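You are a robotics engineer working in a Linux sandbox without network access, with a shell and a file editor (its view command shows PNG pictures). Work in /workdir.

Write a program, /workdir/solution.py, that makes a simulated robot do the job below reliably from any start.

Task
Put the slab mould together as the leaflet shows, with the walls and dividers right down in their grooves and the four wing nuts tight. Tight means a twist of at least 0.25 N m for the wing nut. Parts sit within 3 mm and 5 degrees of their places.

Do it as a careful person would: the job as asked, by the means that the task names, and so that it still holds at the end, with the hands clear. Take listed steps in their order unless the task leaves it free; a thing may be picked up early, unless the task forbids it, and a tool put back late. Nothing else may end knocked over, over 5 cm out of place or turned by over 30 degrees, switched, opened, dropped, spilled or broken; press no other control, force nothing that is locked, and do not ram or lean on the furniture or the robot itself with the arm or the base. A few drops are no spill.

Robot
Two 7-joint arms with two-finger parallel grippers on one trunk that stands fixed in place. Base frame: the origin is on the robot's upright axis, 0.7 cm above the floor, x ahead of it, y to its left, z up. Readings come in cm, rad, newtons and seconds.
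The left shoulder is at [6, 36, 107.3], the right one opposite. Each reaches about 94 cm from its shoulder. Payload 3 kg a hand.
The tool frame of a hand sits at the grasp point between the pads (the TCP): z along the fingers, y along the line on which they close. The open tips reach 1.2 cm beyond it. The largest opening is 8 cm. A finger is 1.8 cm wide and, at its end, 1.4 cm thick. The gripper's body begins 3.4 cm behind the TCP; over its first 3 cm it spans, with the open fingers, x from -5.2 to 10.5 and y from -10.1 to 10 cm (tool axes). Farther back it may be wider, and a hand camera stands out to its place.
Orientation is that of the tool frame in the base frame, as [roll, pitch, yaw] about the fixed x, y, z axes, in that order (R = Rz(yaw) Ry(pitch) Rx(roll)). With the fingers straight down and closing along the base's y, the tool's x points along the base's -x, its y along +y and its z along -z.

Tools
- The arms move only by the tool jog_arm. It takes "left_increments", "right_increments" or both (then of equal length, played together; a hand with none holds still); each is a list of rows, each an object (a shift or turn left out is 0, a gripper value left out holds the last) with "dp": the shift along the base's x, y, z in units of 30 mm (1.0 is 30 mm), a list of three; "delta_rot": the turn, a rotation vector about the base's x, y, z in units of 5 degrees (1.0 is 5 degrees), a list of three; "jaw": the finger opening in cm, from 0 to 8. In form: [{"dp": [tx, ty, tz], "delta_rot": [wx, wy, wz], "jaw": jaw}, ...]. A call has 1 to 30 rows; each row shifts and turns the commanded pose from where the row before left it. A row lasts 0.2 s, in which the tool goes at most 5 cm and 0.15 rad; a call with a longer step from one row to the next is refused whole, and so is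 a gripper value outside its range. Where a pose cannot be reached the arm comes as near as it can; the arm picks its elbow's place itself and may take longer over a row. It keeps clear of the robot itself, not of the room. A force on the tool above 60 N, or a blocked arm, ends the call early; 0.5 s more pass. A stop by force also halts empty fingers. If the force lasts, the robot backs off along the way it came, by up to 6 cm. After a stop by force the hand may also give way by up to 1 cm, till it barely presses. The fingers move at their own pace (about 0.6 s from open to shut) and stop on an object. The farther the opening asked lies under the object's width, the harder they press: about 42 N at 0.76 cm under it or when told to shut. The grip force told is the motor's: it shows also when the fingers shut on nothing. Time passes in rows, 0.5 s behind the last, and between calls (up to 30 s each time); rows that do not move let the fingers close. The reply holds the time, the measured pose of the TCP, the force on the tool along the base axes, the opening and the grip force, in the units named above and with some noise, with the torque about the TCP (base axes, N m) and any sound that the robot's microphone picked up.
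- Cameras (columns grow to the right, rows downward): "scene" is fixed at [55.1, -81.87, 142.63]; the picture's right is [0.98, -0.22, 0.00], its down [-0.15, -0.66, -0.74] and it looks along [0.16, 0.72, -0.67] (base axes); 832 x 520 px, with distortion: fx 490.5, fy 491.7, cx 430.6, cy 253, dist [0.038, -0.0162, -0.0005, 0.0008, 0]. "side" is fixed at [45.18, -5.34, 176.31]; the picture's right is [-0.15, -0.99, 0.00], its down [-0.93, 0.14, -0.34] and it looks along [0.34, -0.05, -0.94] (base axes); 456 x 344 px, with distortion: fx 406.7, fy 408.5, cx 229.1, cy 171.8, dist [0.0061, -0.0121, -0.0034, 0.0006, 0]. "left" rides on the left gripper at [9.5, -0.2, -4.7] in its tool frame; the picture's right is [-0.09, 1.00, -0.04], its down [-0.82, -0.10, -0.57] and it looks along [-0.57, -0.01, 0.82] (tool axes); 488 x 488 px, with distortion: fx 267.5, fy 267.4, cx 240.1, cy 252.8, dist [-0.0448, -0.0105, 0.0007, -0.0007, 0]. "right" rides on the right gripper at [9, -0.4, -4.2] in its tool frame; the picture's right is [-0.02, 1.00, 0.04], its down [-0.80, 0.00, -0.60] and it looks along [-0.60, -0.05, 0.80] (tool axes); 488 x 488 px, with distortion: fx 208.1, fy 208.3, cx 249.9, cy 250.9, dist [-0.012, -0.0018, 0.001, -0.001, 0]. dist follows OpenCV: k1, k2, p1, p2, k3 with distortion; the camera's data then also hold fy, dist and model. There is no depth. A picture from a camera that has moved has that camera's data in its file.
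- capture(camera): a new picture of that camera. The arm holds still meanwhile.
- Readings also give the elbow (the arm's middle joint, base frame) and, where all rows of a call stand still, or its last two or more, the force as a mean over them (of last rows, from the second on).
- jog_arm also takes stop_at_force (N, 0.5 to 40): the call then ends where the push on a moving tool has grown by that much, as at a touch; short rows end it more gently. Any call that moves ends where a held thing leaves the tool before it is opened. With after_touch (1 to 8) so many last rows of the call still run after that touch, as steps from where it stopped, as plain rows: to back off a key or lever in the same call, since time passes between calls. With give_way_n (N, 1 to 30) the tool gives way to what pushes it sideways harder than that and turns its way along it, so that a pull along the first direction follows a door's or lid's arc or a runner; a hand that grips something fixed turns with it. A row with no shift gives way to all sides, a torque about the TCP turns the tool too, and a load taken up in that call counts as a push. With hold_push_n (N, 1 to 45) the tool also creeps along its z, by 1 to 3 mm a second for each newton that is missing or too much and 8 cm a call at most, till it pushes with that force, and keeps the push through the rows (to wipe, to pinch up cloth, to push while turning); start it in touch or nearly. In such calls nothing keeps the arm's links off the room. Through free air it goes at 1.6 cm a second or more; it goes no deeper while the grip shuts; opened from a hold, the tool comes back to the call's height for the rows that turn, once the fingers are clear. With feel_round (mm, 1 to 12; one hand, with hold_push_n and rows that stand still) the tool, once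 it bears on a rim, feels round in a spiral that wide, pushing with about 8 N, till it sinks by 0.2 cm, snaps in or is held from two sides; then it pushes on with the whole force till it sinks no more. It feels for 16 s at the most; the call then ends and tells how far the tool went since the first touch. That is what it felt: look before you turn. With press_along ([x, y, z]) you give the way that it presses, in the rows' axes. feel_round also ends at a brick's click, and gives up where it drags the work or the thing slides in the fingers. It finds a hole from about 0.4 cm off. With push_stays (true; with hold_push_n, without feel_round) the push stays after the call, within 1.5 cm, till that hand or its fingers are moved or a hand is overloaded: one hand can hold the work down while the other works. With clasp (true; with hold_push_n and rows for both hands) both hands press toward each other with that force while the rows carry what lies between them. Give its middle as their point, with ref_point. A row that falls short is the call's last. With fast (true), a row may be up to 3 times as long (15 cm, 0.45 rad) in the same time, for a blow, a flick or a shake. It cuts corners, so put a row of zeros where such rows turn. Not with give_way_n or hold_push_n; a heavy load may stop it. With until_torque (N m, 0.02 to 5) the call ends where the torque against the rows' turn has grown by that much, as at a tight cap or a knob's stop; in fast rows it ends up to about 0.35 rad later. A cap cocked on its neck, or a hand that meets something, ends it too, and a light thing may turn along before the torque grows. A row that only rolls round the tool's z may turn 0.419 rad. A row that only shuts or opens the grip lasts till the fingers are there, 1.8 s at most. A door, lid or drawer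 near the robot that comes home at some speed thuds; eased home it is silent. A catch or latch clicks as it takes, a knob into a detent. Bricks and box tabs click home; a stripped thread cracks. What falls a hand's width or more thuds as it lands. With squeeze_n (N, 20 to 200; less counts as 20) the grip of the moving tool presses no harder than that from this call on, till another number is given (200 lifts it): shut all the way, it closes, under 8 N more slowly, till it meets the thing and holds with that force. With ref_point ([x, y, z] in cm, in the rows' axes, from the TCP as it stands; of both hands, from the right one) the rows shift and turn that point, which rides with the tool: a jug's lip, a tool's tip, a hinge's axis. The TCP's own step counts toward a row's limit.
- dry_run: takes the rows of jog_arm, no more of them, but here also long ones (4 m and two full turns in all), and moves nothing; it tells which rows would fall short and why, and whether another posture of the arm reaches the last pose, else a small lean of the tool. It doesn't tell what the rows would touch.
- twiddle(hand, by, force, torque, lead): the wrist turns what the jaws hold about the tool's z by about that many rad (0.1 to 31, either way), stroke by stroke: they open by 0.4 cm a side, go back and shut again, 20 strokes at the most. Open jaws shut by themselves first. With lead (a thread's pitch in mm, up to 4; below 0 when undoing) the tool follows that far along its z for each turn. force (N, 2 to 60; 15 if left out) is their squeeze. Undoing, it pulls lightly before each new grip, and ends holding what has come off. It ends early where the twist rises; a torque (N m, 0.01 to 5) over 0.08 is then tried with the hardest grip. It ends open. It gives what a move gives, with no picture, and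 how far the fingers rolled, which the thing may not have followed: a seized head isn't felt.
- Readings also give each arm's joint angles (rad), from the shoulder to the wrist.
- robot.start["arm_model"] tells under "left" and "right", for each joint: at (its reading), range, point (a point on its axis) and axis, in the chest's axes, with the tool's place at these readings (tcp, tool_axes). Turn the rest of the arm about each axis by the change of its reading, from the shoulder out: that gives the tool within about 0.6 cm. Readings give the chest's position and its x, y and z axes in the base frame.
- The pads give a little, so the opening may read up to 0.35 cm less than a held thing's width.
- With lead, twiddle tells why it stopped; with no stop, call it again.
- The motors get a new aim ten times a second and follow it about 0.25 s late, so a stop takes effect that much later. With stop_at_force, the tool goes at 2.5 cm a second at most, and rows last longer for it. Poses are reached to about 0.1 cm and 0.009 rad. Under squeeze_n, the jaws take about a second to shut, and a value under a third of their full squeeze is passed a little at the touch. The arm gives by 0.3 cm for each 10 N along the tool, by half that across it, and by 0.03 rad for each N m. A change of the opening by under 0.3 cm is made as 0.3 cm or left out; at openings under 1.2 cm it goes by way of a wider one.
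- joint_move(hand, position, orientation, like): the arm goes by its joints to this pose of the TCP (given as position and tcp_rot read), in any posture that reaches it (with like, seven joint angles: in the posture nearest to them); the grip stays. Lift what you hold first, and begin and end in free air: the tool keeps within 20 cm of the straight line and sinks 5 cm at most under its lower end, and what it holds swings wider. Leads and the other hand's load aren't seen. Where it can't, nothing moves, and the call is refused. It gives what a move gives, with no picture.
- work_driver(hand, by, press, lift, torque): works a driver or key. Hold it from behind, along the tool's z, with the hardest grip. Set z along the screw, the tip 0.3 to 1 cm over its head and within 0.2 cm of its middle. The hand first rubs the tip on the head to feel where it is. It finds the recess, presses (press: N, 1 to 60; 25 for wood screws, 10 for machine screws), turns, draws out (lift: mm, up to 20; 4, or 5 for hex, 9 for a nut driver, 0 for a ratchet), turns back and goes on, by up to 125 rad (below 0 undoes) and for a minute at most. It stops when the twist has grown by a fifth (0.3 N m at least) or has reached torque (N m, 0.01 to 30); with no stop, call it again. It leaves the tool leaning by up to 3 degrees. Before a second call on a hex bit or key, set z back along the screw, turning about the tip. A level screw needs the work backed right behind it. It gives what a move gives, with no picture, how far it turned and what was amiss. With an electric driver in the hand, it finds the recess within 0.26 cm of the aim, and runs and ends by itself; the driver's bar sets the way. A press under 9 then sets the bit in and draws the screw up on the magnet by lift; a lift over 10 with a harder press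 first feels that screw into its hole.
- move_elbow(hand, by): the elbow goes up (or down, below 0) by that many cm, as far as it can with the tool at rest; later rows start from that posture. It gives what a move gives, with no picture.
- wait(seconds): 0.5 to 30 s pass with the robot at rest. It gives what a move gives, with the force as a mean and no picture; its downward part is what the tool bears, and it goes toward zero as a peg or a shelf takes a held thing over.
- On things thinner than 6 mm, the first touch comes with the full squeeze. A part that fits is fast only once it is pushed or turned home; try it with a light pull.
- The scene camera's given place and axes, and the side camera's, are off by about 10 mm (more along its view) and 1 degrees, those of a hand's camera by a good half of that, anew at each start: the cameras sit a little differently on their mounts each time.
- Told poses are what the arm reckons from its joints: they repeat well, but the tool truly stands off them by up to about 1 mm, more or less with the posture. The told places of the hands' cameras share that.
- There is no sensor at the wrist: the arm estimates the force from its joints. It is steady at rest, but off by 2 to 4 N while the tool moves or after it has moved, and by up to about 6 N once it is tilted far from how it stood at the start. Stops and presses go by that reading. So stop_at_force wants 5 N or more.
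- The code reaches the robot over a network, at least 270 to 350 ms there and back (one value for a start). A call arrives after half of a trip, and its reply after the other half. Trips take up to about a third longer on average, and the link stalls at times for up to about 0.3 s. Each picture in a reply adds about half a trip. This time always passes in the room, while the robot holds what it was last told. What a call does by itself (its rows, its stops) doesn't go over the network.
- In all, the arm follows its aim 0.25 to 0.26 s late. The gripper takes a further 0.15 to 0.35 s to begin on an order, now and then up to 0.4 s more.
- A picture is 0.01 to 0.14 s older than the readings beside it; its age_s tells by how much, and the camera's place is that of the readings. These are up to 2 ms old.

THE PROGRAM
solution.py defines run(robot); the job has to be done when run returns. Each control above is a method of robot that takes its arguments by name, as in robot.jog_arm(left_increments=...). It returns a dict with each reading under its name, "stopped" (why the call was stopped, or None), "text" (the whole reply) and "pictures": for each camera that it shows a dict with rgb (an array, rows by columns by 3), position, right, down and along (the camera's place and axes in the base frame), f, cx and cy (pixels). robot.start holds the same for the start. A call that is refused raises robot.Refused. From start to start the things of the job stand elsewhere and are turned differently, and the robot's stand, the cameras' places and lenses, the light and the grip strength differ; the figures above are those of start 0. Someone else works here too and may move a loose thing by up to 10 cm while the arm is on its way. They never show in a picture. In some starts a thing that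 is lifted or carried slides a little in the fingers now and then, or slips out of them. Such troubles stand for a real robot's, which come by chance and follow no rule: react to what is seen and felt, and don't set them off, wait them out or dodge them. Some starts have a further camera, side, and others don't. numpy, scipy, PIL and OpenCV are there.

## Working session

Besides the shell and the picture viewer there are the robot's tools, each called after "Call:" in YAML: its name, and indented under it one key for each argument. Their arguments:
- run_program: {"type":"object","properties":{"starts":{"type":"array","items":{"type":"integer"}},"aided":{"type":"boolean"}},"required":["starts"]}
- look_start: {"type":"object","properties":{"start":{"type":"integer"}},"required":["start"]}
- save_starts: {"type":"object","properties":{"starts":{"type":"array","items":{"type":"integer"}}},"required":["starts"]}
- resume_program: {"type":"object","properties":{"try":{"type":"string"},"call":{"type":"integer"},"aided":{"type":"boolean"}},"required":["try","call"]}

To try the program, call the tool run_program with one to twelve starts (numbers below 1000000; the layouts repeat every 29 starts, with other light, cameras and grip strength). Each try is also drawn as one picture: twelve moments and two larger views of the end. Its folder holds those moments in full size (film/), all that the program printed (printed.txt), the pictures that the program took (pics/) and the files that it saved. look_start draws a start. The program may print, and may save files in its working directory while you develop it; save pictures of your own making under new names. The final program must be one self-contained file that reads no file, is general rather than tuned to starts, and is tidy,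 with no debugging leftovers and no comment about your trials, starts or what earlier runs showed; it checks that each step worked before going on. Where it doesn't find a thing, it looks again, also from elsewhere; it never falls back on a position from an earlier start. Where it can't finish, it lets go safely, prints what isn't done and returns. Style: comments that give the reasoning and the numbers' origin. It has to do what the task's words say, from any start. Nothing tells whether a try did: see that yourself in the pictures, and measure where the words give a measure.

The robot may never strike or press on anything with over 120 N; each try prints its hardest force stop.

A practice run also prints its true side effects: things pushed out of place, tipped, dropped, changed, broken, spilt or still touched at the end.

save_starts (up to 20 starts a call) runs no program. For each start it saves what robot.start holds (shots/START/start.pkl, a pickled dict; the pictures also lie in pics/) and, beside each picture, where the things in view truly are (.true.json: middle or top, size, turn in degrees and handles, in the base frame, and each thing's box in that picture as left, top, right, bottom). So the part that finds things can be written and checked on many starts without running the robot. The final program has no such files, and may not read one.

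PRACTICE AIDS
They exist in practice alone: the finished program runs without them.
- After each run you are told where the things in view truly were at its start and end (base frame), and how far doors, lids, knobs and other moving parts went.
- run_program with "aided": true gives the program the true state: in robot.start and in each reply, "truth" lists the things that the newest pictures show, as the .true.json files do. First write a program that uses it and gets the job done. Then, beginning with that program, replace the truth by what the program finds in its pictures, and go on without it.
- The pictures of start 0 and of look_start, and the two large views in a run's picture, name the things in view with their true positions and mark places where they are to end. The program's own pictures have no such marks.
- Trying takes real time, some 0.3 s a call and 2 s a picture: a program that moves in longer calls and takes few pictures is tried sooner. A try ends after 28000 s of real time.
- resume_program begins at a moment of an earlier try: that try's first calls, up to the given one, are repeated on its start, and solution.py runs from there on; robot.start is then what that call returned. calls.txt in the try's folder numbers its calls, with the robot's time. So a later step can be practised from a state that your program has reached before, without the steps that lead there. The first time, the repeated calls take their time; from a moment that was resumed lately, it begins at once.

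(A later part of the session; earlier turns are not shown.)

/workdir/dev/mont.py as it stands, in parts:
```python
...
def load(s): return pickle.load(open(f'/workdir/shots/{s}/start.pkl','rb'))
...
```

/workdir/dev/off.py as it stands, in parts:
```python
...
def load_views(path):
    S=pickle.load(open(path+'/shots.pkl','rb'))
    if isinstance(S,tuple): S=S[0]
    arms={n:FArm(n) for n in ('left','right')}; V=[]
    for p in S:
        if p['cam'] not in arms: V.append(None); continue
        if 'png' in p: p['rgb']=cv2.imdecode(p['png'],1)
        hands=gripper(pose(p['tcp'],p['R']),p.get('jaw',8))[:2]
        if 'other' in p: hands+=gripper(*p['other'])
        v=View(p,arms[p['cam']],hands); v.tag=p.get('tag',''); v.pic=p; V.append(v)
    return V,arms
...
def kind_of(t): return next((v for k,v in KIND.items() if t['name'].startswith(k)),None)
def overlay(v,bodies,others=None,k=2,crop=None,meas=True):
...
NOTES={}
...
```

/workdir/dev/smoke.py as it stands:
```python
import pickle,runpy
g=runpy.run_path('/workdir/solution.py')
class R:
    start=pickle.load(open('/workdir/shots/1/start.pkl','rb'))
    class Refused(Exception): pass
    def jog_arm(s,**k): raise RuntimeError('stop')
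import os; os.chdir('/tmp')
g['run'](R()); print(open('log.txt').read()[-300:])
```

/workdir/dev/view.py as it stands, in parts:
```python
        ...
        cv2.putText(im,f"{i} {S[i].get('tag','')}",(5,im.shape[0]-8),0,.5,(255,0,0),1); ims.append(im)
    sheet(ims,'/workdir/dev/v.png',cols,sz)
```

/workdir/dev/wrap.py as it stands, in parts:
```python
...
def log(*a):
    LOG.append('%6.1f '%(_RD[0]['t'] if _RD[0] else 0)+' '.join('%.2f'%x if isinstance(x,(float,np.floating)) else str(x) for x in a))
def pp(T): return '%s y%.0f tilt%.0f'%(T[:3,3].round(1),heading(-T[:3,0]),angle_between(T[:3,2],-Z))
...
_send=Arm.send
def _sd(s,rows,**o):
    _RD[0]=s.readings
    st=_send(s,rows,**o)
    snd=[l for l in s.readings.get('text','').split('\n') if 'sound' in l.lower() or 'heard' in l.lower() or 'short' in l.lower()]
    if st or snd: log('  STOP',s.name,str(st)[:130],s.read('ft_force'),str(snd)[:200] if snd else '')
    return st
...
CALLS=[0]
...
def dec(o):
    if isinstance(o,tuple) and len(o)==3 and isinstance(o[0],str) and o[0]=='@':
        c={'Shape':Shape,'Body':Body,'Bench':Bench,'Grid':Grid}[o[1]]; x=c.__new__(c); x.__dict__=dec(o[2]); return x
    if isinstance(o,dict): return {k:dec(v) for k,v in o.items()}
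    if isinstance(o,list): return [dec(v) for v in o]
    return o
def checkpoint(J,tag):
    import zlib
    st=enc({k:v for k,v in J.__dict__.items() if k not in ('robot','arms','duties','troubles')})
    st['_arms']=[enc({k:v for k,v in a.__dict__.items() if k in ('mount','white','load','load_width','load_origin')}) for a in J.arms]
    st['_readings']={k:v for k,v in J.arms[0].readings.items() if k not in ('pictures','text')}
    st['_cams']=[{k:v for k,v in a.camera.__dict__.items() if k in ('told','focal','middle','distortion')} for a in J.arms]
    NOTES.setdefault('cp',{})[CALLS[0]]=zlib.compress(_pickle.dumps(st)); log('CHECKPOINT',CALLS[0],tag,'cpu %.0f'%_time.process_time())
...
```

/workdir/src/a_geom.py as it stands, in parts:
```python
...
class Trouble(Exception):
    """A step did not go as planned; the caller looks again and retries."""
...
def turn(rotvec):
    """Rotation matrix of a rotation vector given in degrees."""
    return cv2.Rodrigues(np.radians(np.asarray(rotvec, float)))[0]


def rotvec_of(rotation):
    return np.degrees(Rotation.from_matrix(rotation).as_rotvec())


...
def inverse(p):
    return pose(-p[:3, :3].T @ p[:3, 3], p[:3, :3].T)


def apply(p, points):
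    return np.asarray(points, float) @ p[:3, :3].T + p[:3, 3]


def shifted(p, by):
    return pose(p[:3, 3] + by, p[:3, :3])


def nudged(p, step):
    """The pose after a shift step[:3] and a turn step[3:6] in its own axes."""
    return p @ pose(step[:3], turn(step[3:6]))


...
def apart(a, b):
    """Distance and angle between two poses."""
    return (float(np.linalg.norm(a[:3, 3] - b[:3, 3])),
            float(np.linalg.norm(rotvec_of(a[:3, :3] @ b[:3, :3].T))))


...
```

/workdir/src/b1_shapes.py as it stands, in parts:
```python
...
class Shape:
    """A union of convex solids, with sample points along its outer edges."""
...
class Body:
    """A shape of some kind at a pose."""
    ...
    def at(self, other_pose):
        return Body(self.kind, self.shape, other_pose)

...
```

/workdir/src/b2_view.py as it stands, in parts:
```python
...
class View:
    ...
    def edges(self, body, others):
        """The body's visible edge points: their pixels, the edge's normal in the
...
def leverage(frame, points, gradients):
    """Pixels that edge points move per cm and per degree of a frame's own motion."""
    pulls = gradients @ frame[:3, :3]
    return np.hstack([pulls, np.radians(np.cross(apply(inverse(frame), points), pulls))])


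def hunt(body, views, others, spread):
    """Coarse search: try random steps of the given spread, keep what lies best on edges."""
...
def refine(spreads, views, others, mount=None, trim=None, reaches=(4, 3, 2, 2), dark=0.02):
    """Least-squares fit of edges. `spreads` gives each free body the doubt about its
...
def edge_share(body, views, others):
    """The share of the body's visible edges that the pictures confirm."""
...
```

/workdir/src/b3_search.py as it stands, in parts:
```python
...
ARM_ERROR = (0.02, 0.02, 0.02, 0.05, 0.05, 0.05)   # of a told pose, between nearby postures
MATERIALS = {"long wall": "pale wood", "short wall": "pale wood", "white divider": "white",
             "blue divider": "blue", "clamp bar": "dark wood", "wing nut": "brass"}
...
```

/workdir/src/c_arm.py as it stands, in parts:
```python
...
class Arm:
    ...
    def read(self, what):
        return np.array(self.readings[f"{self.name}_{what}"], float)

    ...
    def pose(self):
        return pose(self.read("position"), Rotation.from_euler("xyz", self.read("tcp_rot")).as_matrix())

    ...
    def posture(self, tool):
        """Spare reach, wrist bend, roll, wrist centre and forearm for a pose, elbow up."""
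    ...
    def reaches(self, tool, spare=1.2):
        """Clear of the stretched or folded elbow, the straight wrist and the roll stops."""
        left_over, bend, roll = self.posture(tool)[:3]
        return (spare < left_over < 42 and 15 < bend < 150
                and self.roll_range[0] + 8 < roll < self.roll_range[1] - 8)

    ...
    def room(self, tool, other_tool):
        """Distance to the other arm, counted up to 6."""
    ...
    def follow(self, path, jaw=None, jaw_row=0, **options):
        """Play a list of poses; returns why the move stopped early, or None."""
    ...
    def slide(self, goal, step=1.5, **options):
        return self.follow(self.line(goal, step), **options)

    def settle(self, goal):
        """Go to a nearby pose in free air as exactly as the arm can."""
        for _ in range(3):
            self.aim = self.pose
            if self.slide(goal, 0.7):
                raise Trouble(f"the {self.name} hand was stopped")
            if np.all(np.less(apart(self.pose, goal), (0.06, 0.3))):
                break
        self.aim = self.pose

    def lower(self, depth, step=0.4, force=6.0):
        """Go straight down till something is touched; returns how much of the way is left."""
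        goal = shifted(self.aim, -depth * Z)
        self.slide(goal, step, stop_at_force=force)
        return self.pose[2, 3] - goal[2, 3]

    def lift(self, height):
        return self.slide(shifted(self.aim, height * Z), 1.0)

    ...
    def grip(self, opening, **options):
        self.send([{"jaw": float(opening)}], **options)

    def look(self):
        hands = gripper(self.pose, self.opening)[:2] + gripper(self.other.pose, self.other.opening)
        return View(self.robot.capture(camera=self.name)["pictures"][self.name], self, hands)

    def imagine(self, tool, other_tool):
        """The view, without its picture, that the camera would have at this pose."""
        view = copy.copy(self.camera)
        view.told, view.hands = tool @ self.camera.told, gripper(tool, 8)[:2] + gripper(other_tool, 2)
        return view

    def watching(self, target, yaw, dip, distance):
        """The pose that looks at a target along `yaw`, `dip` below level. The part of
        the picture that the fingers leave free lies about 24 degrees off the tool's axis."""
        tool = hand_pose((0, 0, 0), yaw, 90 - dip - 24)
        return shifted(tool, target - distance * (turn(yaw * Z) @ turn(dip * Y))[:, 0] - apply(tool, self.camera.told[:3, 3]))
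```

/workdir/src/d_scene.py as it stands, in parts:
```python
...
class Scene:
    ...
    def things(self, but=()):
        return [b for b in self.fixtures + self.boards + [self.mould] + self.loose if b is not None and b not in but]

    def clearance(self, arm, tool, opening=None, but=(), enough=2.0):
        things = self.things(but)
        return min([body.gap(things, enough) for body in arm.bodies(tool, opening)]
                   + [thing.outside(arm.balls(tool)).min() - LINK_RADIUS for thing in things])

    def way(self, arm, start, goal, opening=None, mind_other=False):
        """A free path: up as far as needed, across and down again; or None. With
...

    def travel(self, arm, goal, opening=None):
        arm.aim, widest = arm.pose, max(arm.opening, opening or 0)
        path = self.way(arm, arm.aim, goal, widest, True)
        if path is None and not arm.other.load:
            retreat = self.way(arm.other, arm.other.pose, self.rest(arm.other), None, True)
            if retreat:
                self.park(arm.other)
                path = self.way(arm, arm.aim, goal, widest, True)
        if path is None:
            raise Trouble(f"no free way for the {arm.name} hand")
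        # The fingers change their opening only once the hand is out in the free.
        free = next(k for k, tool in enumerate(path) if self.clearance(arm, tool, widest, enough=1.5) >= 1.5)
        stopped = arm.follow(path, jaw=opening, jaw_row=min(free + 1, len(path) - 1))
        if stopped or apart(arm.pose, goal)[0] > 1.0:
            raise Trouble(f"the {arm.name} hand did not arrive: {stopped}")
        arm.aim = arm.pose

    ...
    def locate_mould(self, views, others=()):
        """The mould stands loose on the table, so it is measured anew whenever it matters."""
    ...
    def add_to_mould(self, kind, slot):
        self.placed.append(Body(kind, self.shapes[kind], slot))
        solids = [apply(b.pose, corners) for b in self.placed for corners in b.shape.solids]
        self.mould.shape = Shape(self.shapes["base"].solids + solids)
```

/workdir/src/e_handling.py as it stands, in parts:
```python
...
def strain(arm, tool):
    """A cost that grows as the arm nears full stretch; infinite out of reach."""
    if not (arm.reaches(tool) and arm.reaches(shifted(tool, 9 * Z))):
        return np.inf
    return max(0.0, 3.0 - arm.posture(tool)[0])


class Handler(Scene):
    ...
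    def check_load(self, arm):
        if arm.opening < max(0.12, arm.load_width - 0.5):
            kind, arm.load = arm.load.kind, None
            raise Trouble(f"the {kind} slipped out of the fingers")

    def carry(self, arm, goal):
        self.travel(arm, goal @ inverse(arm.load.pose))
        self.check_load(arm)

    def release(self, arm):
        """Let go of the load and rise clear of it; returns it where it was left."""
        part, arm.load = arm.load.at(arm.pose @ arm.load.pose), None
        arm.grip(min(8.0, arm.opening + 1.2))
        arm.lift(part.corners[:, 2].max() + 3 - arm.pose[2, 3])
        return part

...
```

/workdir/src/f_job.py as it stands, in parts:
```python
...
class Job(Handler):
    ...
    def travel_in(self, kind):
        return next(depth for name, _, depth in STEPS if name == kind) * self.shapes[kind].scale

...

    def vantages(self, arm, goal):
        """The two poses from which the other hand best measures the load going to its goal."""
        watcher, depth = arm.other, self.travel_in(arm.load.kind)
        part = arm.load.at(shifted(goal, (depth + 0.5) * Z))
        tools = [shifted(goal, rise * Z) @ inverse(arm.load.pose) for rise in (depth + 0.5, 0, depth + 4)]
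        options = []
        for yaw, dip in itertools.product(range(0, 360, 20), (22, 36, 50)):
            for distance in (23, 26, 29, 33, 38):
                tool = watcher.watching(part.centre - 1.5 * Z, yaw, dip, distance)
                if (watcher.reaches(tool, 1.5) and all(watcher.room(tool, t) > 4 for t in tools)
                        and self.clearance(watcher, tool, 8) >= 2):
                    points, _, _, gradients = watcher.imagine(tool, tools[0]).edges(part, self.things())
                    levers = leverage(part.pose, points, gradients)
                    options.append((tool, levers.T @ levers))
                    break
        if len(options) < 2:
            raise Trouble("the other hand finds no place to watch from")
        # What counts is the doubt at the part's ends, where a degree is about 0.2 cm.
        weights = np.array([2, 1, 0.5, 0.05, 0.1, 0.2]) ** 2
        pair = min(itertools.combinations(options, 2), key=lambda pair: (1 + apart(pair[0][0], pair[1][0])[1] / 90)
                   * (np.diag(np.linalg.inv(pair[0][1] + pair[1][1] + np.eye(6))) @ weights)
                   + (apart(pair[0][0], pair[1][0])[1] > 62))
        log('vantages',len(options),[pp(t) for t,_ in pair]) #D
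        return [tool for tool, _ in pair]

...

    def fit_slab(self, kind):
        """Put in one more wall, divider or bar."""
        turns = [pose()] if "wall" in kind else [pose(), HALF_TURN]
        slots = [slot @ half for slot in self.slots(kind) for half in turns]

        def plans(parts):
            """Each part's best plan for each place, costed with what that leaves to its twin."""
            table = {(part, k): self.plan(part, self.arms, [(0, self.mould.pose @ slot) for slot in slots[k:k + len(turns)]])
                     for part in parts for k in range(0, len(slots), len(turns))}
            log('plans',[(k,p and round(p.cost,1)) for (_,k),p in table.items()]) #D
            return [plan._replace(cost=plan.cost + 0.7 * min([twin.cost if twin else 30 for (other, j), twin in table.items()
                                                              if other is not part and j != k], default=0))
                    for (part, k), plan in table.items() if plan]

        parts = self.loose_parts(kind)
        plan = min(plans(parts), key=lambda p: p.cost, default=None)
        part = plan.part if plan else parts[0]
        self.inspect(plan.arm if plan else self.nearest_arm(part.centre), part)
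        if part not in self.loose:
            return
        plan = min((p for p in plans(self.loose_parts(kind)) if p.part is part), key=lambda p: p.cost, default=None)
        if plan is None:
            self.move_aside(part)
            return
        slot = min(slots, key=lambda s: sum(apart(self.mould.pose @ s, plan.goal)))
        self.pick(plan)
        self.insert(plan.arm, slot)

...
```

View /workdir/runs/013_start16/film.png

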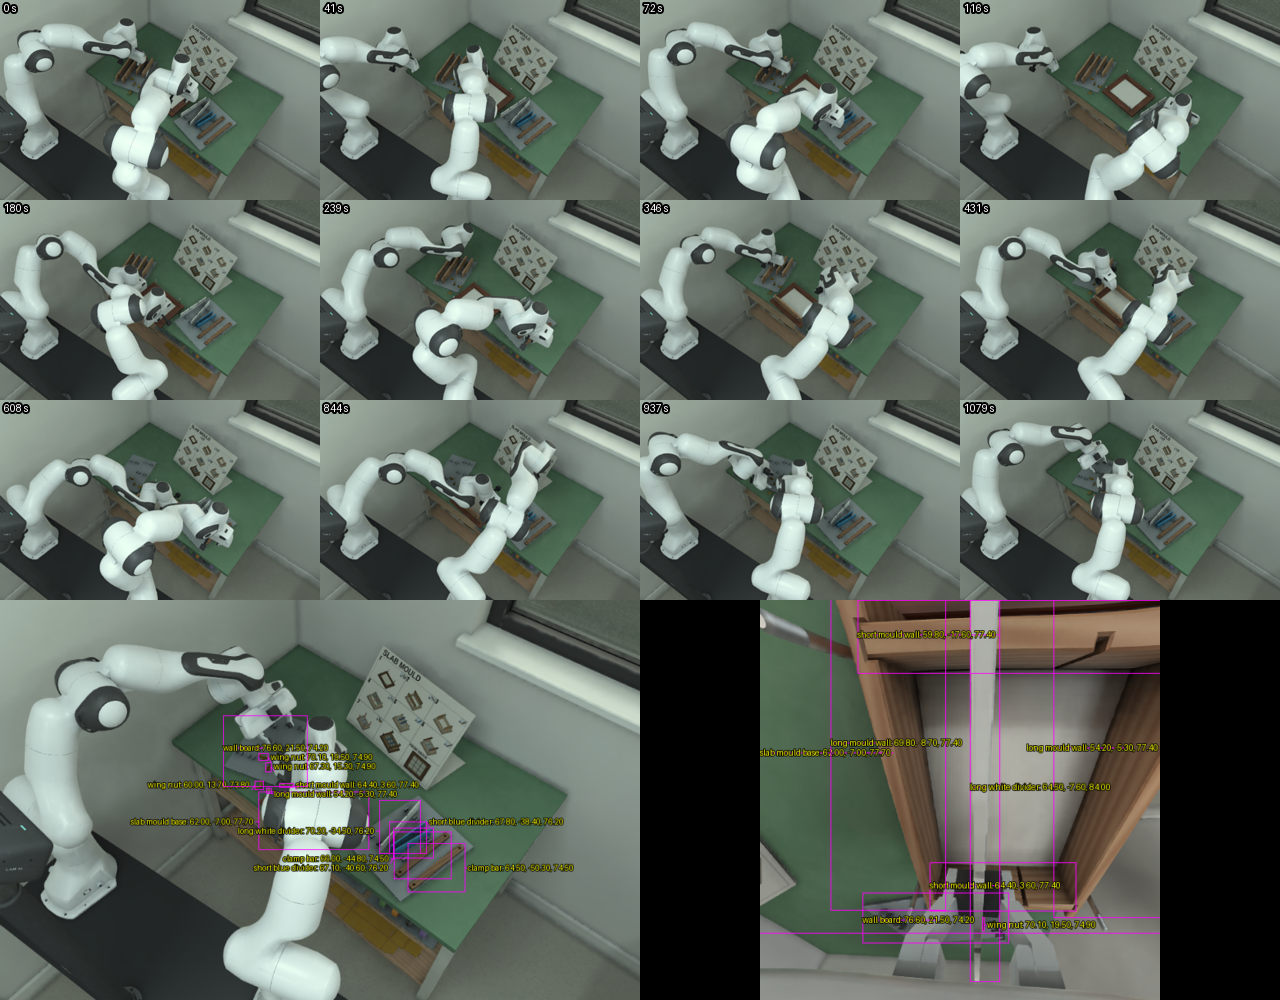

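```bash
cd /workdir && cat > lg.sh <<'EOF'
#!/bin/bash
grep -v "  found\|^.\{6,7\} mould\|update\|part edges\|as much as was asked\| plans \|slab fit\| there " runs/$1/log.txt | sed 's/np.float64//g; s/  */ /g; s/\[ /[/g' | cut -c1-${2:-170}
EOF
chmod +x lg.sh; ./lg.sh 013_start16 | awk '$1>595' | grep -v "in hand" | head -70
```

```text
 595.8 down to 4.49 left -0.02 ends [4.42 4.35] [-0.9 1.1 0.3]
 601.5 TROUBLE can't make out the short wall in the hand
 601.5 CHECKPOINT 261 ('short wall',) cpu 47
 617.0 set down [83.4 15.2 78. ] y-171 tilt10 left 0.26 [-0.3 2.2 -0.2]
 637.6 pick left short wall [83.4 15.1 78. ] y-172 tilt10 off [-0. -0.01 1.5 ] open 2.58 cost 2.55
 651.4 left -0.01 grip 1.17 span 1.18 dz 0.08 [-1. -0.3 -0.9]
 657.6 vantages 12 ['[62.7 -34.7 95.4] y100 tilt44', '[72.5 -28.5 101.6] y140 tilt30']
 667.6 hover error [0. -0.11 2.21] [-0.39 0.03 -0.09]
 676.5 hover error [-0.02 0. 0.03] [0.62 -0.49 -0.28]
 680.5 down to 4.49 left 0.02 ends [4.49 4.37] [0.3 0.7 0.1]
 686.0 TROUBLE can't make out the short wall in the hand
 686.0 CHECKPOINT 296 ('short wall',) cpu 51
 701.4 set down [83.4 15.3 78. ] y-171 tilt10 left 0.60 [-0.2 0.5 -1. ]
 722.2 pick left short wall [83.4 15.3 78. ] y-171 tilt10 off [-0. -0. 1.5] open 2.56 cost 2.51
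 736.2 left 0.01 grip 1.17 span 1.16 dz -0.09 [0. 1.6 0. ]
 742.3 vantages 12 ['[62.7 -34.8 95.4] y100 tilt44', '[72.5 -28.5 101.6] y140 tilt30']
 752.0 hover error [0.06 -0.2 2.21] [-0.52 0.01 0.05]
 760.7 hover error [0.13 -0.05 0.12] [0.4 0.26 -0.09]
 766.8 hover error [-0.05 0.04 -0.1 ] [0.96 0.14 0.02]
 773.1 down to 4.49 left 0.02 ends [4.31 4.42] [-1.3 0. -0.3]
 778.9 down to 0.00 left 0.59 ends [0.39 -0.27] [-0.2 0.7 0. ]
 786.0 hover error [-0.09 -0.03 0.94] [0.64 0.36 0.29]
 794.2 hover error [0.12 -0.03 0.05] [-0.27 -0.41 -0.45]
 800.4 down to 4.49 left 0.01 ends [4.53 4.37] [-0.4 0.6 -0.2]
 806.3 down to 0.00 left 0.65 ends [0.69 0.14] [-1.2 -1.4 -1. ]
 813.3 hover error [-0.12 0.11 0.88] [0.29 0.35 0.39]
 819.5 hover error [0.11 -0.12 0.13] [-0.18 -0.11 -0.17]
 827.9 hover error [0.01 0.03 -0.06] [-0.08 -0.43 0.24]
 834.0 down to 4.49 left 0.05 ends [4.54 4.38] [0.6 -1.4 -1.1]
 837.4 down to 0.00 left 3.34 ends [3.02 3.14] [-1.4 -0.4 1.5]
 843.8 hover error [0.14 -0.03 0.99] [-0.31 0.4 0.15]
 852.1 hover error [-0.12 0.02 0.07] [-0.35 0.08 0.43]
 858.2 down to 4.49 left 0.03 ends [4.47 4.44] [0.8 0.3 -0.9]
 864.0 down to 0.00 left 0.54 ends [0.07 -0.02] [1.4 1.3 3. ]
 872.0 SEATED short wall [-0.1 0.04 -0. ] [2.4 0.09 0.12]
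 872.0 CHECKPOINT 397 ('white divider',) cpu 61
 896.7 pick right white divider [71.8 -28.8 77.3] y160 tilt0 off [0. 0. 1.16] open 1.79 cost 2.91
 911.9 left 0.02 grip 0.37 span 0.39 dz 0.02 [0.1 0.2 0.2]
 916.7 vantages 10 ['[68. 9.8 95.6] y-100 tilt44', '[56. 8. 95.6] y-60 tilt44']
 926.2 hover error [-0.08 0.04 2.06] [0.36 -0.57 -0.2 ]
 934.9 hover error [-0.05 -0.02 -0.06] [-0.3 0.58 -0.24]
 943.1 hover error [0.08 0.03 -0.05] [-0.88 0.18 0.12]
 949.2 down to 3.91 left -0.06 ends [4.12 3.84] [-0.3 1.2 -1. ]
 954.7 down to 0.00 left 0.43 ends [-0.65 1.24] [-0.6 0.9 -0.1]
 961.7 hover error [-0.08 0.01 1.03] [0.34 0.06 0.25]
 969.2 hover error [-0.07 -0.06 0.01] [0.21 0.01 -0.06]
 973.4 down to 3.91 left 0.04 ends [3.91 4.28] [0.2 0.7 -1.2]
 978.9 down to 0.00 left 0.48 ends [-0.19 0.28] [0.4 0.7 -0.9]
 985.9 hover error [-0.15 0.02 0.95] [0.02 0.07 -0. ]
 992.2 hover error [0.05 0.03 0.02] [0.15 0.08 -0.1 ]
 998.4 down to 3.91 left -0.09 ends [4.17 3.81] [-0.5 1.5 -0.3]
1003.9 down to 0.00 left 0.43 ends [-0.77 0.69] [1. 0.3 -0.2]
1011.0 hover error [0.17 0.01 0.92] [-0.18 0.17 -0.15]
1017.4 hover error [-0.05 -0.01 0.05] [-0.01 0.08 -0.01]
1023.8 down to 3.91 left -0.04 ends [3.56 3.82] [-0.7 -0.3 -0.8]
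1029.4 down to 0.00 left 0.45 ends [0.48 2.01] [1. -0.9 1. ]
1036.4 hover error [-0.08 -0.12 1. ] [0.09 0.44 0.21]
1045.1 hover error [-0.02 0.01 -0.02] [-0.08 0.31 0.33]
1050.2 down to 3.91 left 0.07 ends [3.83 3.95] [0.9 0.5 -0.8]
1055.7 down to 0.00 left 0.48 ends [0.25 0.51] [1.1 -0.9 1.3]
1062.7 hover error [0.04 0.17 1.02] [0.14 0.56 0.07]
1070.0 hover error [-0.01 -0.04 -0.03] [0.18 -0.14 0. ]
1076.3 down to 3.91 left 0.03 ends [4.39 4.08] [-1. -0.1 -1.1]
1078.6 TROUBLE the white divider does not go in
1078.6 Traceback (most recent call last):
 File "solution.py", line 1787, in persist
 step()
 ~~~~^^
 File "solution.py", line 1648, in fit_slab
 self.insert(plan.arm, slot)
```

```bash
cd /workdir && ./lg.sh 013_start1 | awk '$1>195' | head -42; grep -n "blocked" runs/013_start16/calls.txt | cut -c1-900 | head -2; head -c 600 runs/013_start16/calls.txt
```

```text
 199.8 CHECKPOINT 75 ('long wall',) cpu 18
 214.7 pick left long wall [76.3 24.3 79.3] y173 tilt0 off [0. 0. 1.43] open 2.53 cost 2.91
 227.5 left -0.03 grip 1.12 span 1.13 dz 0.00 [-0.4 1.1 -0.2]
 236.5 vantages 8 ['[56.3 -25.7 92.6] y60 tilt44', '[54.7 -28.6 101.7] y60 tilt30']
 244.8 in hand [0.15 0.17 0.23] [1.37 -0.22 -0.11] views [33, 34]
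 244.8 hover error [0.25 0.26 2.05] [1.69 -0.11 -0.35]
 252.2 in hand [0.04 0. 0.01] [0.94 -0.07 -0. ] views [35, 36]
 252.2 hover error [0. 0.02 0.01] [0.79 -0.29 0.15]
 258.2 in hand [-0.03 -0.09 -0.06] [-0.17 -0.04 -0.7 ] views [37]
 258.2 down to 0.00 left 0.83 ends [0.34 0.43] [0.2 3.2 1.5]
 263.4 in hand [0.01 0.02 -0.05] [0.87 0.26 -0.26] views [38, 39]
 263.4 hover error [-0.05 0.05 0.93] [1.09 0.03 -0.11]
 270.7 in hand [0.02 0. 0.07] [0.74 -0.05 0.4 ] views [40, 41]
 270.7 hover error [-0.02 0.01 0.02] [0.52 0.03 0.71]
 275.5 in hand [0. -0.02 0.01] [-0.18 -0.2 -0.4 ] views [42, 43]
 275.5 hover error [-0.02 -0.02 -0. ] [-0.12 0. -0.48]
 280.3 in hand [0.01 -0.01 -0.06] [-0.27 0.2 -0.26] views [44]
 280.3 down to 0.00 left 0.95 ends [0.51 0.42] [-0.7 2.6 2.1]
 285.4 in hand [-0.01 -0.02 -0.03] [-0.14 0.28 0.24] views [45, 46]
 285.4 hover error [-0.11 -0.02 0.93] [-0.2 0.28 0.28]
 292.8 in hand [0.01 0.05 0.05] [0.12 -0.31 -0.29] views [47, 48]
 292.8 hover error [0.04 -0.05 0.03] [0.32 -0.32 -0.65]
 300.1 in hand [-0.01 0.01 -0.03] [0.16 0.13 0.21] views [49, 50]
 300.1 hover error [-0. 0.05 -0.04] [0.08 0.1 0.07]
 306.1 in hand [-0.06 0.06 -0.12] [-0.35 0.12 -0.18] views [51]
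 306.1 down to 0.00 left 0.95 ends [0.4 0.48] [0.5 0.1 0.8]
 311.2 in hand [-0.04 -0.09 0.01] [-0.27 -0.03 -0.09] views [52, 53]
 311.2 hover error [0.18 -0.13 0.97] [0.04 0.07 -0.05]
 316.5 in hand [-0.01 -0.02 0. ] [0.42 0.22 -0.03] views [54, 55]
 316.5 hover error [0. 0.01 0.05] [0.11 -0.11 -0.06]
 320.1 in hand [-0.03 0.05 -0.05] [-0.52 0.02 -0.04] views [56]
 320.1 down to 0.00 left 1.00 ends [0.51 0.61] [1.2 0.8 1.1]
 325.0 in hand [0.01 0. -0.01] [-0.18 -0.11 0.03] views [57, 58]
 325.0 hover error [-0.16 -0.12 0.9 ] [-0.06 -0.11 -0.03]
 332.5 in hand [0.02 0.02 0.05] [0.58 -0.16 -0.04] views [59, 60]
 332.5 hover error [-0.07 -0.01 0.02] [0.52 -0.26 -0.08]
 336.4 in hand [-0.05 -0.01 -0.06] [-0.57 0.04 -0.4 ] views [61]
 336.4 down to 0.00 left 0.81 ends [0.34 0.39] [-0.5 1.1 0.7]
 341.6 in hand [-0.01 0.01 -0.07] [-0.37 0.23 0.01] views [62, 63]
 341.6 hover error [0.01 0.23 0.89] [-0.25 0.13 -0.05]
 349.0 in hand [0.02 0.03 -0.01] [0.15 -0.26 -0.2 ] views [64, 65]
 349.0 hover error [0.03 -0.03 0.02] [-0.1 -0.13 -0.38]
1 2.7 s jog_arm
2 5.0 s jog_arm
3 5.3 s capture
4 8.6 s jog_arm
5 8.9 s capture
6 12.9 s jog_arm
7 13.2 s capture
8 16.9 s jog_arm
9 17.3 s capture
10 20.8 s jog_arm
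11 21.1 s capture
12 25.1 s jog_arm
13 25.6 s capture
14 29.4 s jog_arm
15 29.9 s capture
16 35.8 s jog_arm
17 40.5 s jog_arm
18 40.9 s capture
19 44.7 s jog_arm
20 45.1 s capture
21 48.5 s jog_arm
22 48.8 s capture
23 51.7 s jog_arm
24 52.1 s capture
25 56.4 s jog_arm
26 56.7 s capture
27 60.5 s jog_arm
28 60.9 s capture
29 66.4 s jog_arm
30 71.3 s jog_arm
31 71.6 s capture
32 74.5 s jog_arm
33 74.8 s capture
34 77.8 s jog_arm
35
```

```bash
cd /workdir && cat dev/view.py | head -30; cat > dev/fit.py <<'EOF'
exec(open('/workdir/dev/off.py').read())
def load_run(run):
    V,arms=load_views('/workdir/runs/'+run); N=pickle.load(open('/workdir/runs/'+run+'/shots.pkl','rb'))[1]
    for h in arms: arms[h].mount,arms[h].white=N['arms'][h]
    import zlib
    st=dec(pickle.loads(zlib.decompress(N['cp'][max(N['cp'])])))
    return V,arms,N,st
w=open('/workdir/dev/wrap.py').read(); exec(w[w.index('def enc'):w.index('def checkpoint')])
def fit_of(N,st,V,i):
    f=next(f for f in N['fits'] if i in [k for k,_ in f[0]])
    for k,t in f[0]: V[k].trim=t.copy()
    sh=st['shapes']
    solids=[apply(p,c) for k,p in f[4] for c in sh[k].solids]
    return Body(f[1],sh[f[1]],f[2]),Body('base',Shape(sh['base'].solids+solids),f[3]),[V[k] for k,_ in f[0]]
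if sys.argv[0].endswith('fit.py'):
    V,arms,N,st=load_run(sys.argv[1]); ims=[]
    for i in eval(sys.argv[2]):
        p,m,_=fit_of(N,st,V,i); ims.append(overlay(V[i],[p,m],k=2))
    cv2.imwrite('/workdir/dev/v.png',np.hstack(ims)[...,::-1])
EOF
python3 dev/fit.py 013_start1 49,51
```

```text
import sys,pickle,numpy as np,cv2
from PIL import Image
def sheet(ims,out,cols=3,sz=None):
    if sz: ims=[cv2.resize(i,(sz,int(sz*i.shape[0]/i.shape[1])),interpolation=cv2.INTER_CUBIC if sz>i.shape[1] else cv2.INTER_AREA) for i in ims]
    H=max(i.shape[0] for i in ims);W=max(i.shape[1] for i in ims)
    ims=[np.pad(i,((0,H-i.shape[0]),(0,W-i.shape[1]),(0,0))) for i in ims]
    cols=min(cols,len(ims))
    while len(ims)%cols: ims.append(ims[0]*0)
    Image.fromarray(np.vstack([np.hstack(ims[i:i+cols]) for i in range(0,len(ims),cols)])).save(out)
if __name__=='__main__':
    S=pickle.load(open(sys.argv[1]+'/shots.pkl','rb'))
    idx=eval(sys.argv[2]); sz=int(sys.argv[3]) if len(sys.argv)>3 else None; cols=int(sys.argv[4]) if len(sys.argv)>4 else 3
    ims=[]
    for i in idx:
        im=S[i]['rgb']
        im=np.ascontiguousarray(im[::-1,::-1] if S[i]['cam'] in('left','right') else im).copy()
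        cv2.putText(im,f"{i} {S[i].get('tag','')}",(5,im.shape[0]-8),0,.5,(255,0,0),1); ims.append(im)
    sheet(ims,'/workdir/dev/v.png',cols,sz)
```

View /workdir/dev/v.png

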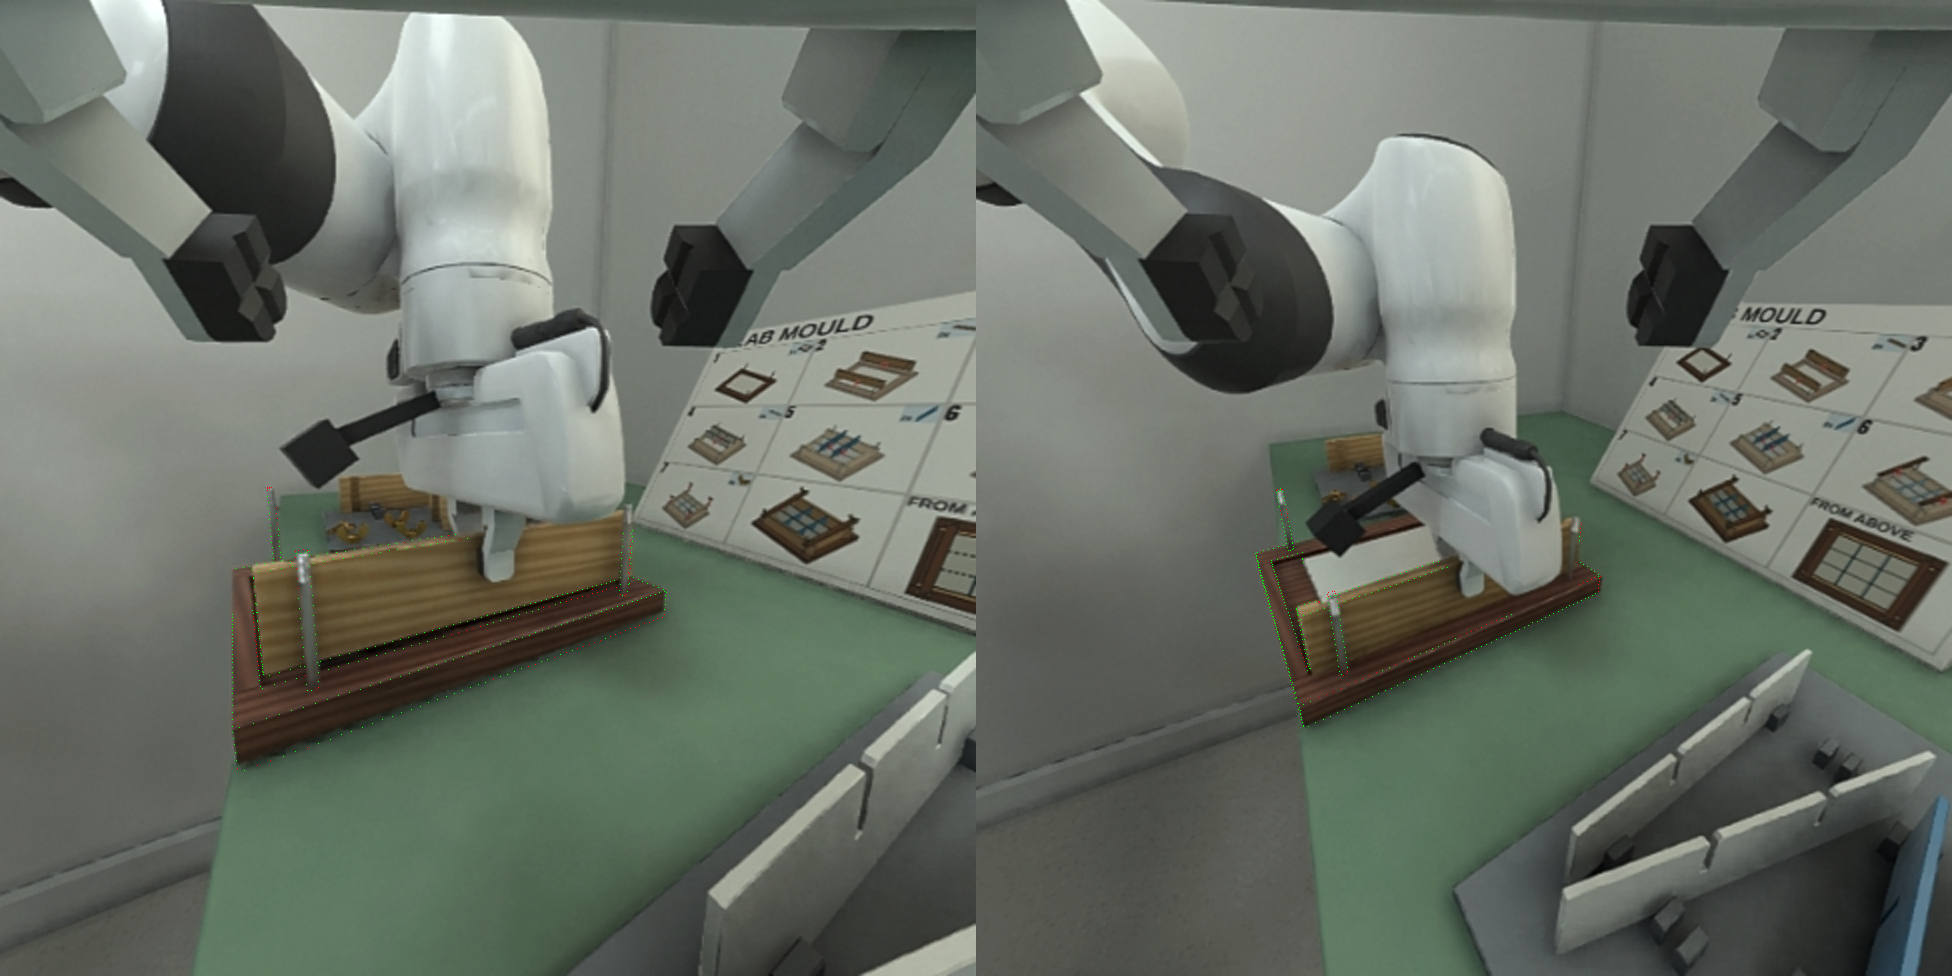

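```bash
cd /workdir && python3 - <<'EOF'
s=open('src/f_job.py').read()
a=s.index("    def vantages(self"); b=s.index("    def fit_slab(self")
new='''    def vantage(self, arm, goal):
        """The pose from which the other hand best sees what the holding hand's camera,
        which looks along the load, can't: how the load has slid and tipped in the grip."""
        watcher, depth = arm.other, self.travel_in(arm.load.kind)
        part = arm.load.at(shifted(goal, (depth - 0.5) * Z))
        tools = [shifted(goal, rise * Z) @ inverse(arm.load.pose) for rise in (depth, 0, depth + 5)]
        best, least = None, np.inf
        for yaw, dip in itertools.product(range(0, 360, 15), (22, 36, 50)):
            for distance in (21, 24, 27, 30, 34, 39):
                tool = watcher.watching(part.centre - 1.5 * Z, yaw, dip, distance)
                if (watcher.reaches(tool, 1.5) and all(watcher.room(tool, t) > 4 for t in tools)
                        and self.clearance(watcher, tool, 8) >= 2):
                    points, _, _, gradients = watcher.imagine(tool, tools[0]).edges(part, self.things())
                    levers = leverage(part.pose, points, gradients)[:, [0, 2, 4]]
                    # What counts is the doubt at the part's ends, where a degree is about 0.2 cm.
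                    doubt = np.diag(np.linalg.inv(levers.T @ levers + np.eye(3))) @ (1, 1, 0.2 ** 2)
                    if doubt < least:
                        best, least = tool, doubt
                    break
        if best is None:
            raise Trouble("the other hand finds no place to watch from")
        log('vantage',pp(best),least**.5) #D
        return best

    def measure(self, arm, part):
        """Where a part in or under the hand is, from both hands' cameras. The mould is
        fitted in the same pictures, so that the arms' and cameras' own errors cancel."""
        views = near, far = arm.look(), arm.other.look()
        self.locate_mould([far], [part])
        seen_from_afar = self.mould.pose
        hunt(self.mould, [near], self.loose + [part], (0.1, 0.1, 0.07, 0, 0, 0.2))
        far.told = self.mould.pose @ inverse(seen_from_afar) @ far.told
        refine({self.mould: (0.1, 0.1, 0.05, 0, 0, 0.3)}, views, self.loose + [part], trim=CAMERA_ERROR)
        # Between flat pads a part can only slide and swivel; a large slip has to prove itself.
        fits = []
        for slip, handicap in ((0.1, 0.0), (0.6, 0.06)):
            fit = part.at(part.pose)
            hunt(fit, views, self.things(), (slip, 0.04, slip, 0, 10 * slip, 0))
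            refine({fit: (0.2, 0.05, 0.2, 0.02, 1, 0.1)}, views, self.things(), reaches=(3, 2, 2))
            fits.append((edge_share(fit, views, self.things()) - handicap, fit))
        share, fit = max(fits, key=lambda f: f[0])
        _d=inverse(part.pose)@fit.pose; log('   in hand',_d[:3,3],rotvec_of(_d[:3,:3]),'shares',[round(float(f[0]),2) for f in fits],'arms',self.mould.centre-seen_from_afar[:3,3],'views',[v.index for v in views]); NOTES.setdefault('fits',[]).append(([(v.index,v.trim,v.told) for v in views],part.kind,fit.pose,self.mould.pose,[(b.kind,b.pose) for b in self.placed],part.pose)) #D
        if share < 0.3:
            raise Trouble(f"can't make out the {part.kind}")
        return fit

    def measure_load(self, arm, slot):
        """The load's pose in its slot's frame."""
        self.check_load(arm)
        part = self.measure(arm, arm.load.at(arm.pose @ arm.load.pose))
        slip = inverse(arm.pose @ arm.load.pose) @ part.pose
        arm.load.pose = nudged(arm.load.pose, np.r_[slip[:3, 3] * (1, 0, 1), rotvec_of(slip[:3, :3]) * Y])
        arm.aim = arm.pose
        return inverse(self.mould.pose @ slot) @ part.pose

    def insert(self, arm, slot):
        """Line the load up over its slot, work it in and press it home."""
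        kind, depth = arm.load.kind, self.travel_in(arm.load.kind)
        ends = np.outer((-0.5, 0.5), arm.load.shape.size * X)

        def tool_at(height):
            """The tool's pose that holds the load square and this far above its seat."""
            seat = self.mould.pose @ slot
            return seat @ pose(height * Z) @ inverse(seat @ offset) @ arm.pose

        self.travel(arm.other, self.vantage(arm, self.mould.pose @ slot), 8)
        self.locate_mould([arm.other.look()])
        self.carry(arm, shifted(self.mould.pose @ slot, (depth + 1.5) * Z))
        for width in (0.15, 0.22, 0.3):
            for _ in range(4):
                offset = self.measure_load(arm, slot)
                log('  hover error',offset[:3,3]-(depth+.6)*Z,rotvec_of(offset[:3,:3])) #D
                if abs(apply(offset, ends) - ends - (depth + 0.6) * Z).max() < 0.3:
                    break
                arm.slide(tool_at(depth + 0.6), 0.5, stop_at_force=10)
            # An end that catches on the rim swivels the part under less force than
            # the arm can feel, so the cameras check that both ends have entered.
            for sweep in (width, 1.4 * width, 1.4 * width):
                entry = tool_at(depth - 0.2)
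                arm.slide(shifted(entry, max(0, arm.aim[2, 3] - entry[2, 3] - 0.4) * Z), 0.3, stop_at_force=20)
                arm.wiggle(entry, self.mould.pose @ slot, sweep, min(0.5, depth - 0.2), stop_at_force=25)
                _f=arm.read('ft_force') #D
                offset = self.measure_load(arm, slot)
                sunk = depth - apply(offset, ends)[:, 2]
                log('  entered',sunk,'off',offset[:2,3],rotvec_of(offset[:3,:3]),_f) #D
                if sunk.min() > 0.3:
                    break
            home = tool_at(0)
            if sunk.min() > 0.3 and self.press_home(arm, home, self.mould.pose @ slot):
                break
            arm.lift(home[2, 3] + depth + 0.8 - arm.aim[2, 3])
        else:
            raise Trouble(f"the {kind} does not go in")
        part = self.measure(arm, self.release(arm).at(self.mould.pose @ slot))
        _d=inverse(self.mould.pose@slot)@part.pose; log('  SEATED',kind,_d[:3,3],rotvec_of(_d[:3,:3])) #D
        if abs(apply(inverse(self.mould.pose @ slot) @ part.pose, ends) - ends).max() > 0.3:
            self.loose.append(part)
            raise Trouble(f"the {kind} is not in its place")
        self.add_to_mould(kind, slot)

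    def press_home(self, arm, home, seat):
        """Push an entered part down, easing it past whatever stops it on the way
        (the dividers' slots meet at half depth). Returns whether it got right down."""
        for sweep, push in ((0.12, 8), (0.2, 8), (0.28, 12), (0.2, 20)):
            arm.slide(shifted(home, (arm.aim[2, 3] - home[2, 3]) * Z), stop_at_force=20)
            arm.lower(arm.aim[2, 3] - home[2, 3] + 0.7, 0.3, push + 4)
            log('  pressed',arm.pose[2,3]-home[2,3],arm.read('ft_force')) #D
            if arm.pose[2, 3] - home[2, 3] < 0.2:
                return True
            arm.wiggle(arm.aim, seat, sweep, 0, hold_push_n=push)
            arm.aim = arm.pose
            log('  eased',arm.pose[2,3]-home[2,3],arm.read('ft_force')) #D
        return arm.pose[2, 3] - home[2, 3] < 0.2

'''
s=s[:a]+new+s[b:]
open('src/f_job.py','w').write(s)

s=open('src/c_arm.py').read()
s=s.replace('''    def lift(self, height):''','''    def wiggle(self, start, frame, width, drop, **options):
        """Sink from a pose while sweeping across a frame's y axis, more slowly along its x
        axis and a little about the upright. The fits have about 0.1 of play, which is no
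        more than the arm's own error; this way an edge finds its groove and stays in it."""
        phases = np.linspace(0, 2 * np.pi, 29)
        path = [pose(start[:3, 3] + frame[:3, :3] @ (0.8 * width * np.sin(t), width * np.sin(3.5 * t), -drop * t / phases[-1]),
                     turn(2.5 * width * np.sin(2 * t) * Z) @ start[:3, :3]) for t in phases]
        return self.follow([start] + path, **options)

    def lift(self, height):''')
s=s.replace("""        for _ in range(3):
            self.aim = self.pose
            if self.slide(goal, 0.7):
                raise Trouble(f"the {self.name} hand was stopped")
            if np.all(np.less(apart(self.pose, goal), (0.06, 0.3))):
                break
""","""        for _ in range(2):
            self.aim = self.pose
            if np.any(np.greater(apart(self.aim, goal), (0.07, 0.35))) and self.slide(goal, 0.7):
                raise Trouble(f"the {self.name} hand was stopped")
""")
open('src/c_arm.py','w').write(s)

s=open('src/b3_search.py').read()
s=s.replace("MATERIALS = {","CAMERA_ERROR = (0.05, 0.05, 0.05, 0.12, 0.12, 0.12)   # with what calibration leaves of the mount's\nMATERIALS = {")
open('src/b3_search.py','w').write(s)

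s=open('src/d_scene.py').read()
s=s.replace("""    def travel(self, arm, goal, opening=None):
""","""    def travel(self, arm, goal, opening=None, tries=3):
""")
s=s.replace("""        if stopped or apart(arm.pose, goal)[0] > 1.0:
            raise""","""        # The arm at times reports a block while it swings its elbow round, with nothing in its way.
        if stopped and tries > 1 and "blocked" in stopped and np.linalg.norm(arm.read("ft_force")) < 8:
            return self.travel(arm, goal, opening, tries - 1)
        if stopped or apart(arm.pose, goal)[0] > 1.0:
            raise""")
open('src/d_scene.py','w').write(s)

s=open('src/e_handling.py').read()
s=s.replace('''nears full stretch; infinite out of reach."""''','''nears full stretch or a roll stop; infinite out of reach."""''')
s=s.replace("""    return max(0.0, 3.0 - arm.posture(tool)[0])""","""    spare, _, roll = arm.posture(tool)[:3]
    return max(0.0, 3.0 - spare) + max(0.0, abs(roll - arm.roll_range.mean()) - 100) / 50""")
open('src/e_handling.py','w').write(s)

s=open('dev/wrap.py').read()
s=s.replace("    st=_send(s,rows,**o)\n","    q0=s.read('joint angles'); st=_send(s,rows,**o)\n    NOTES.setdefault('calls',[]).append((CALLS[0],s.readings['t'],s.name,len(rows),o,st,s.pose,s.read('joint angles'),s.read('elbow'),s.opening,s.read('ft_force'),s.read('wrist_torque'),s.readings['text']))\n    if st and 'blocked' in st: log('  joints',q0,s.read('joint angles'),s.read('elbow'),pp(s.pose))\n")
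open('dev/wrap.py','w').write(s)
s=open('dev/fit.py').read()
s=s.replace("[k for k,_ in f[0]]","[k[0] for k in f[0]]").replace("for k,t in f[0]: V[k].trim=t.copy()","for k,t,td in f[0]: V[k].trim=t.copy(); V[k].told=td").replace("[V[k] for k,_ in f[0]]","[V[k[0]] for k in f[0]]")
open('dev/fit.py','w').write(s)
EOF
./build.sh; python3 dev/smoke.py | tail -2
cat > /tmp/t4.py <<'EOF'
exec(open('/workdir/dev/off.py').read())
for s in (3,4,13,25,12):
    print(s,[(kind_of(t)[:7],t['centre'][:2],t['yaw']) for t in things(s) if kind_of(t) and (kind_of(t) in('base','short wall') or s==4 and kind_of(t) in ('blue divider','clamp bar'))])
EOF
python3 /tmp/t4.py
```

```text
3 [('short w', [83.7, 25.5], -166.0), ('short w', [84.9, 20.8], 14.0), ('base', [77.9, -3.8], -175.0)]
4 [('clamp b', [73.0, -38.4], 180.0), ('clamp b', [73.4, -33.9], -180.0), ('blue di', [72.5, -27.6], 179.0), ('blue di', [74.2, -29.2], 179.0), ('short w', [85.6, 24.8], -10.0), ('short w', [86.4, 29.5], 170.0), ('base', [80.3, 2.0], 174.0)]
13 [('short w', [82.7, 29.1], -2.0), ('short w', [82.8, 31.8], 179.0), ('base', [76.8, 4.7], -163.0)]
25 [('short w', [82.3, 26.8], 7.0), ('short w', [82.9, 21.8], 7.0), ('base', [81.5, 0.1], 169.0)]
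12 [('short w', [78.8, 24.0], 2.0), ('short w', [78.9, 26.7], -177.0), ('base', [75.2, -1.3], -105.0)]
```

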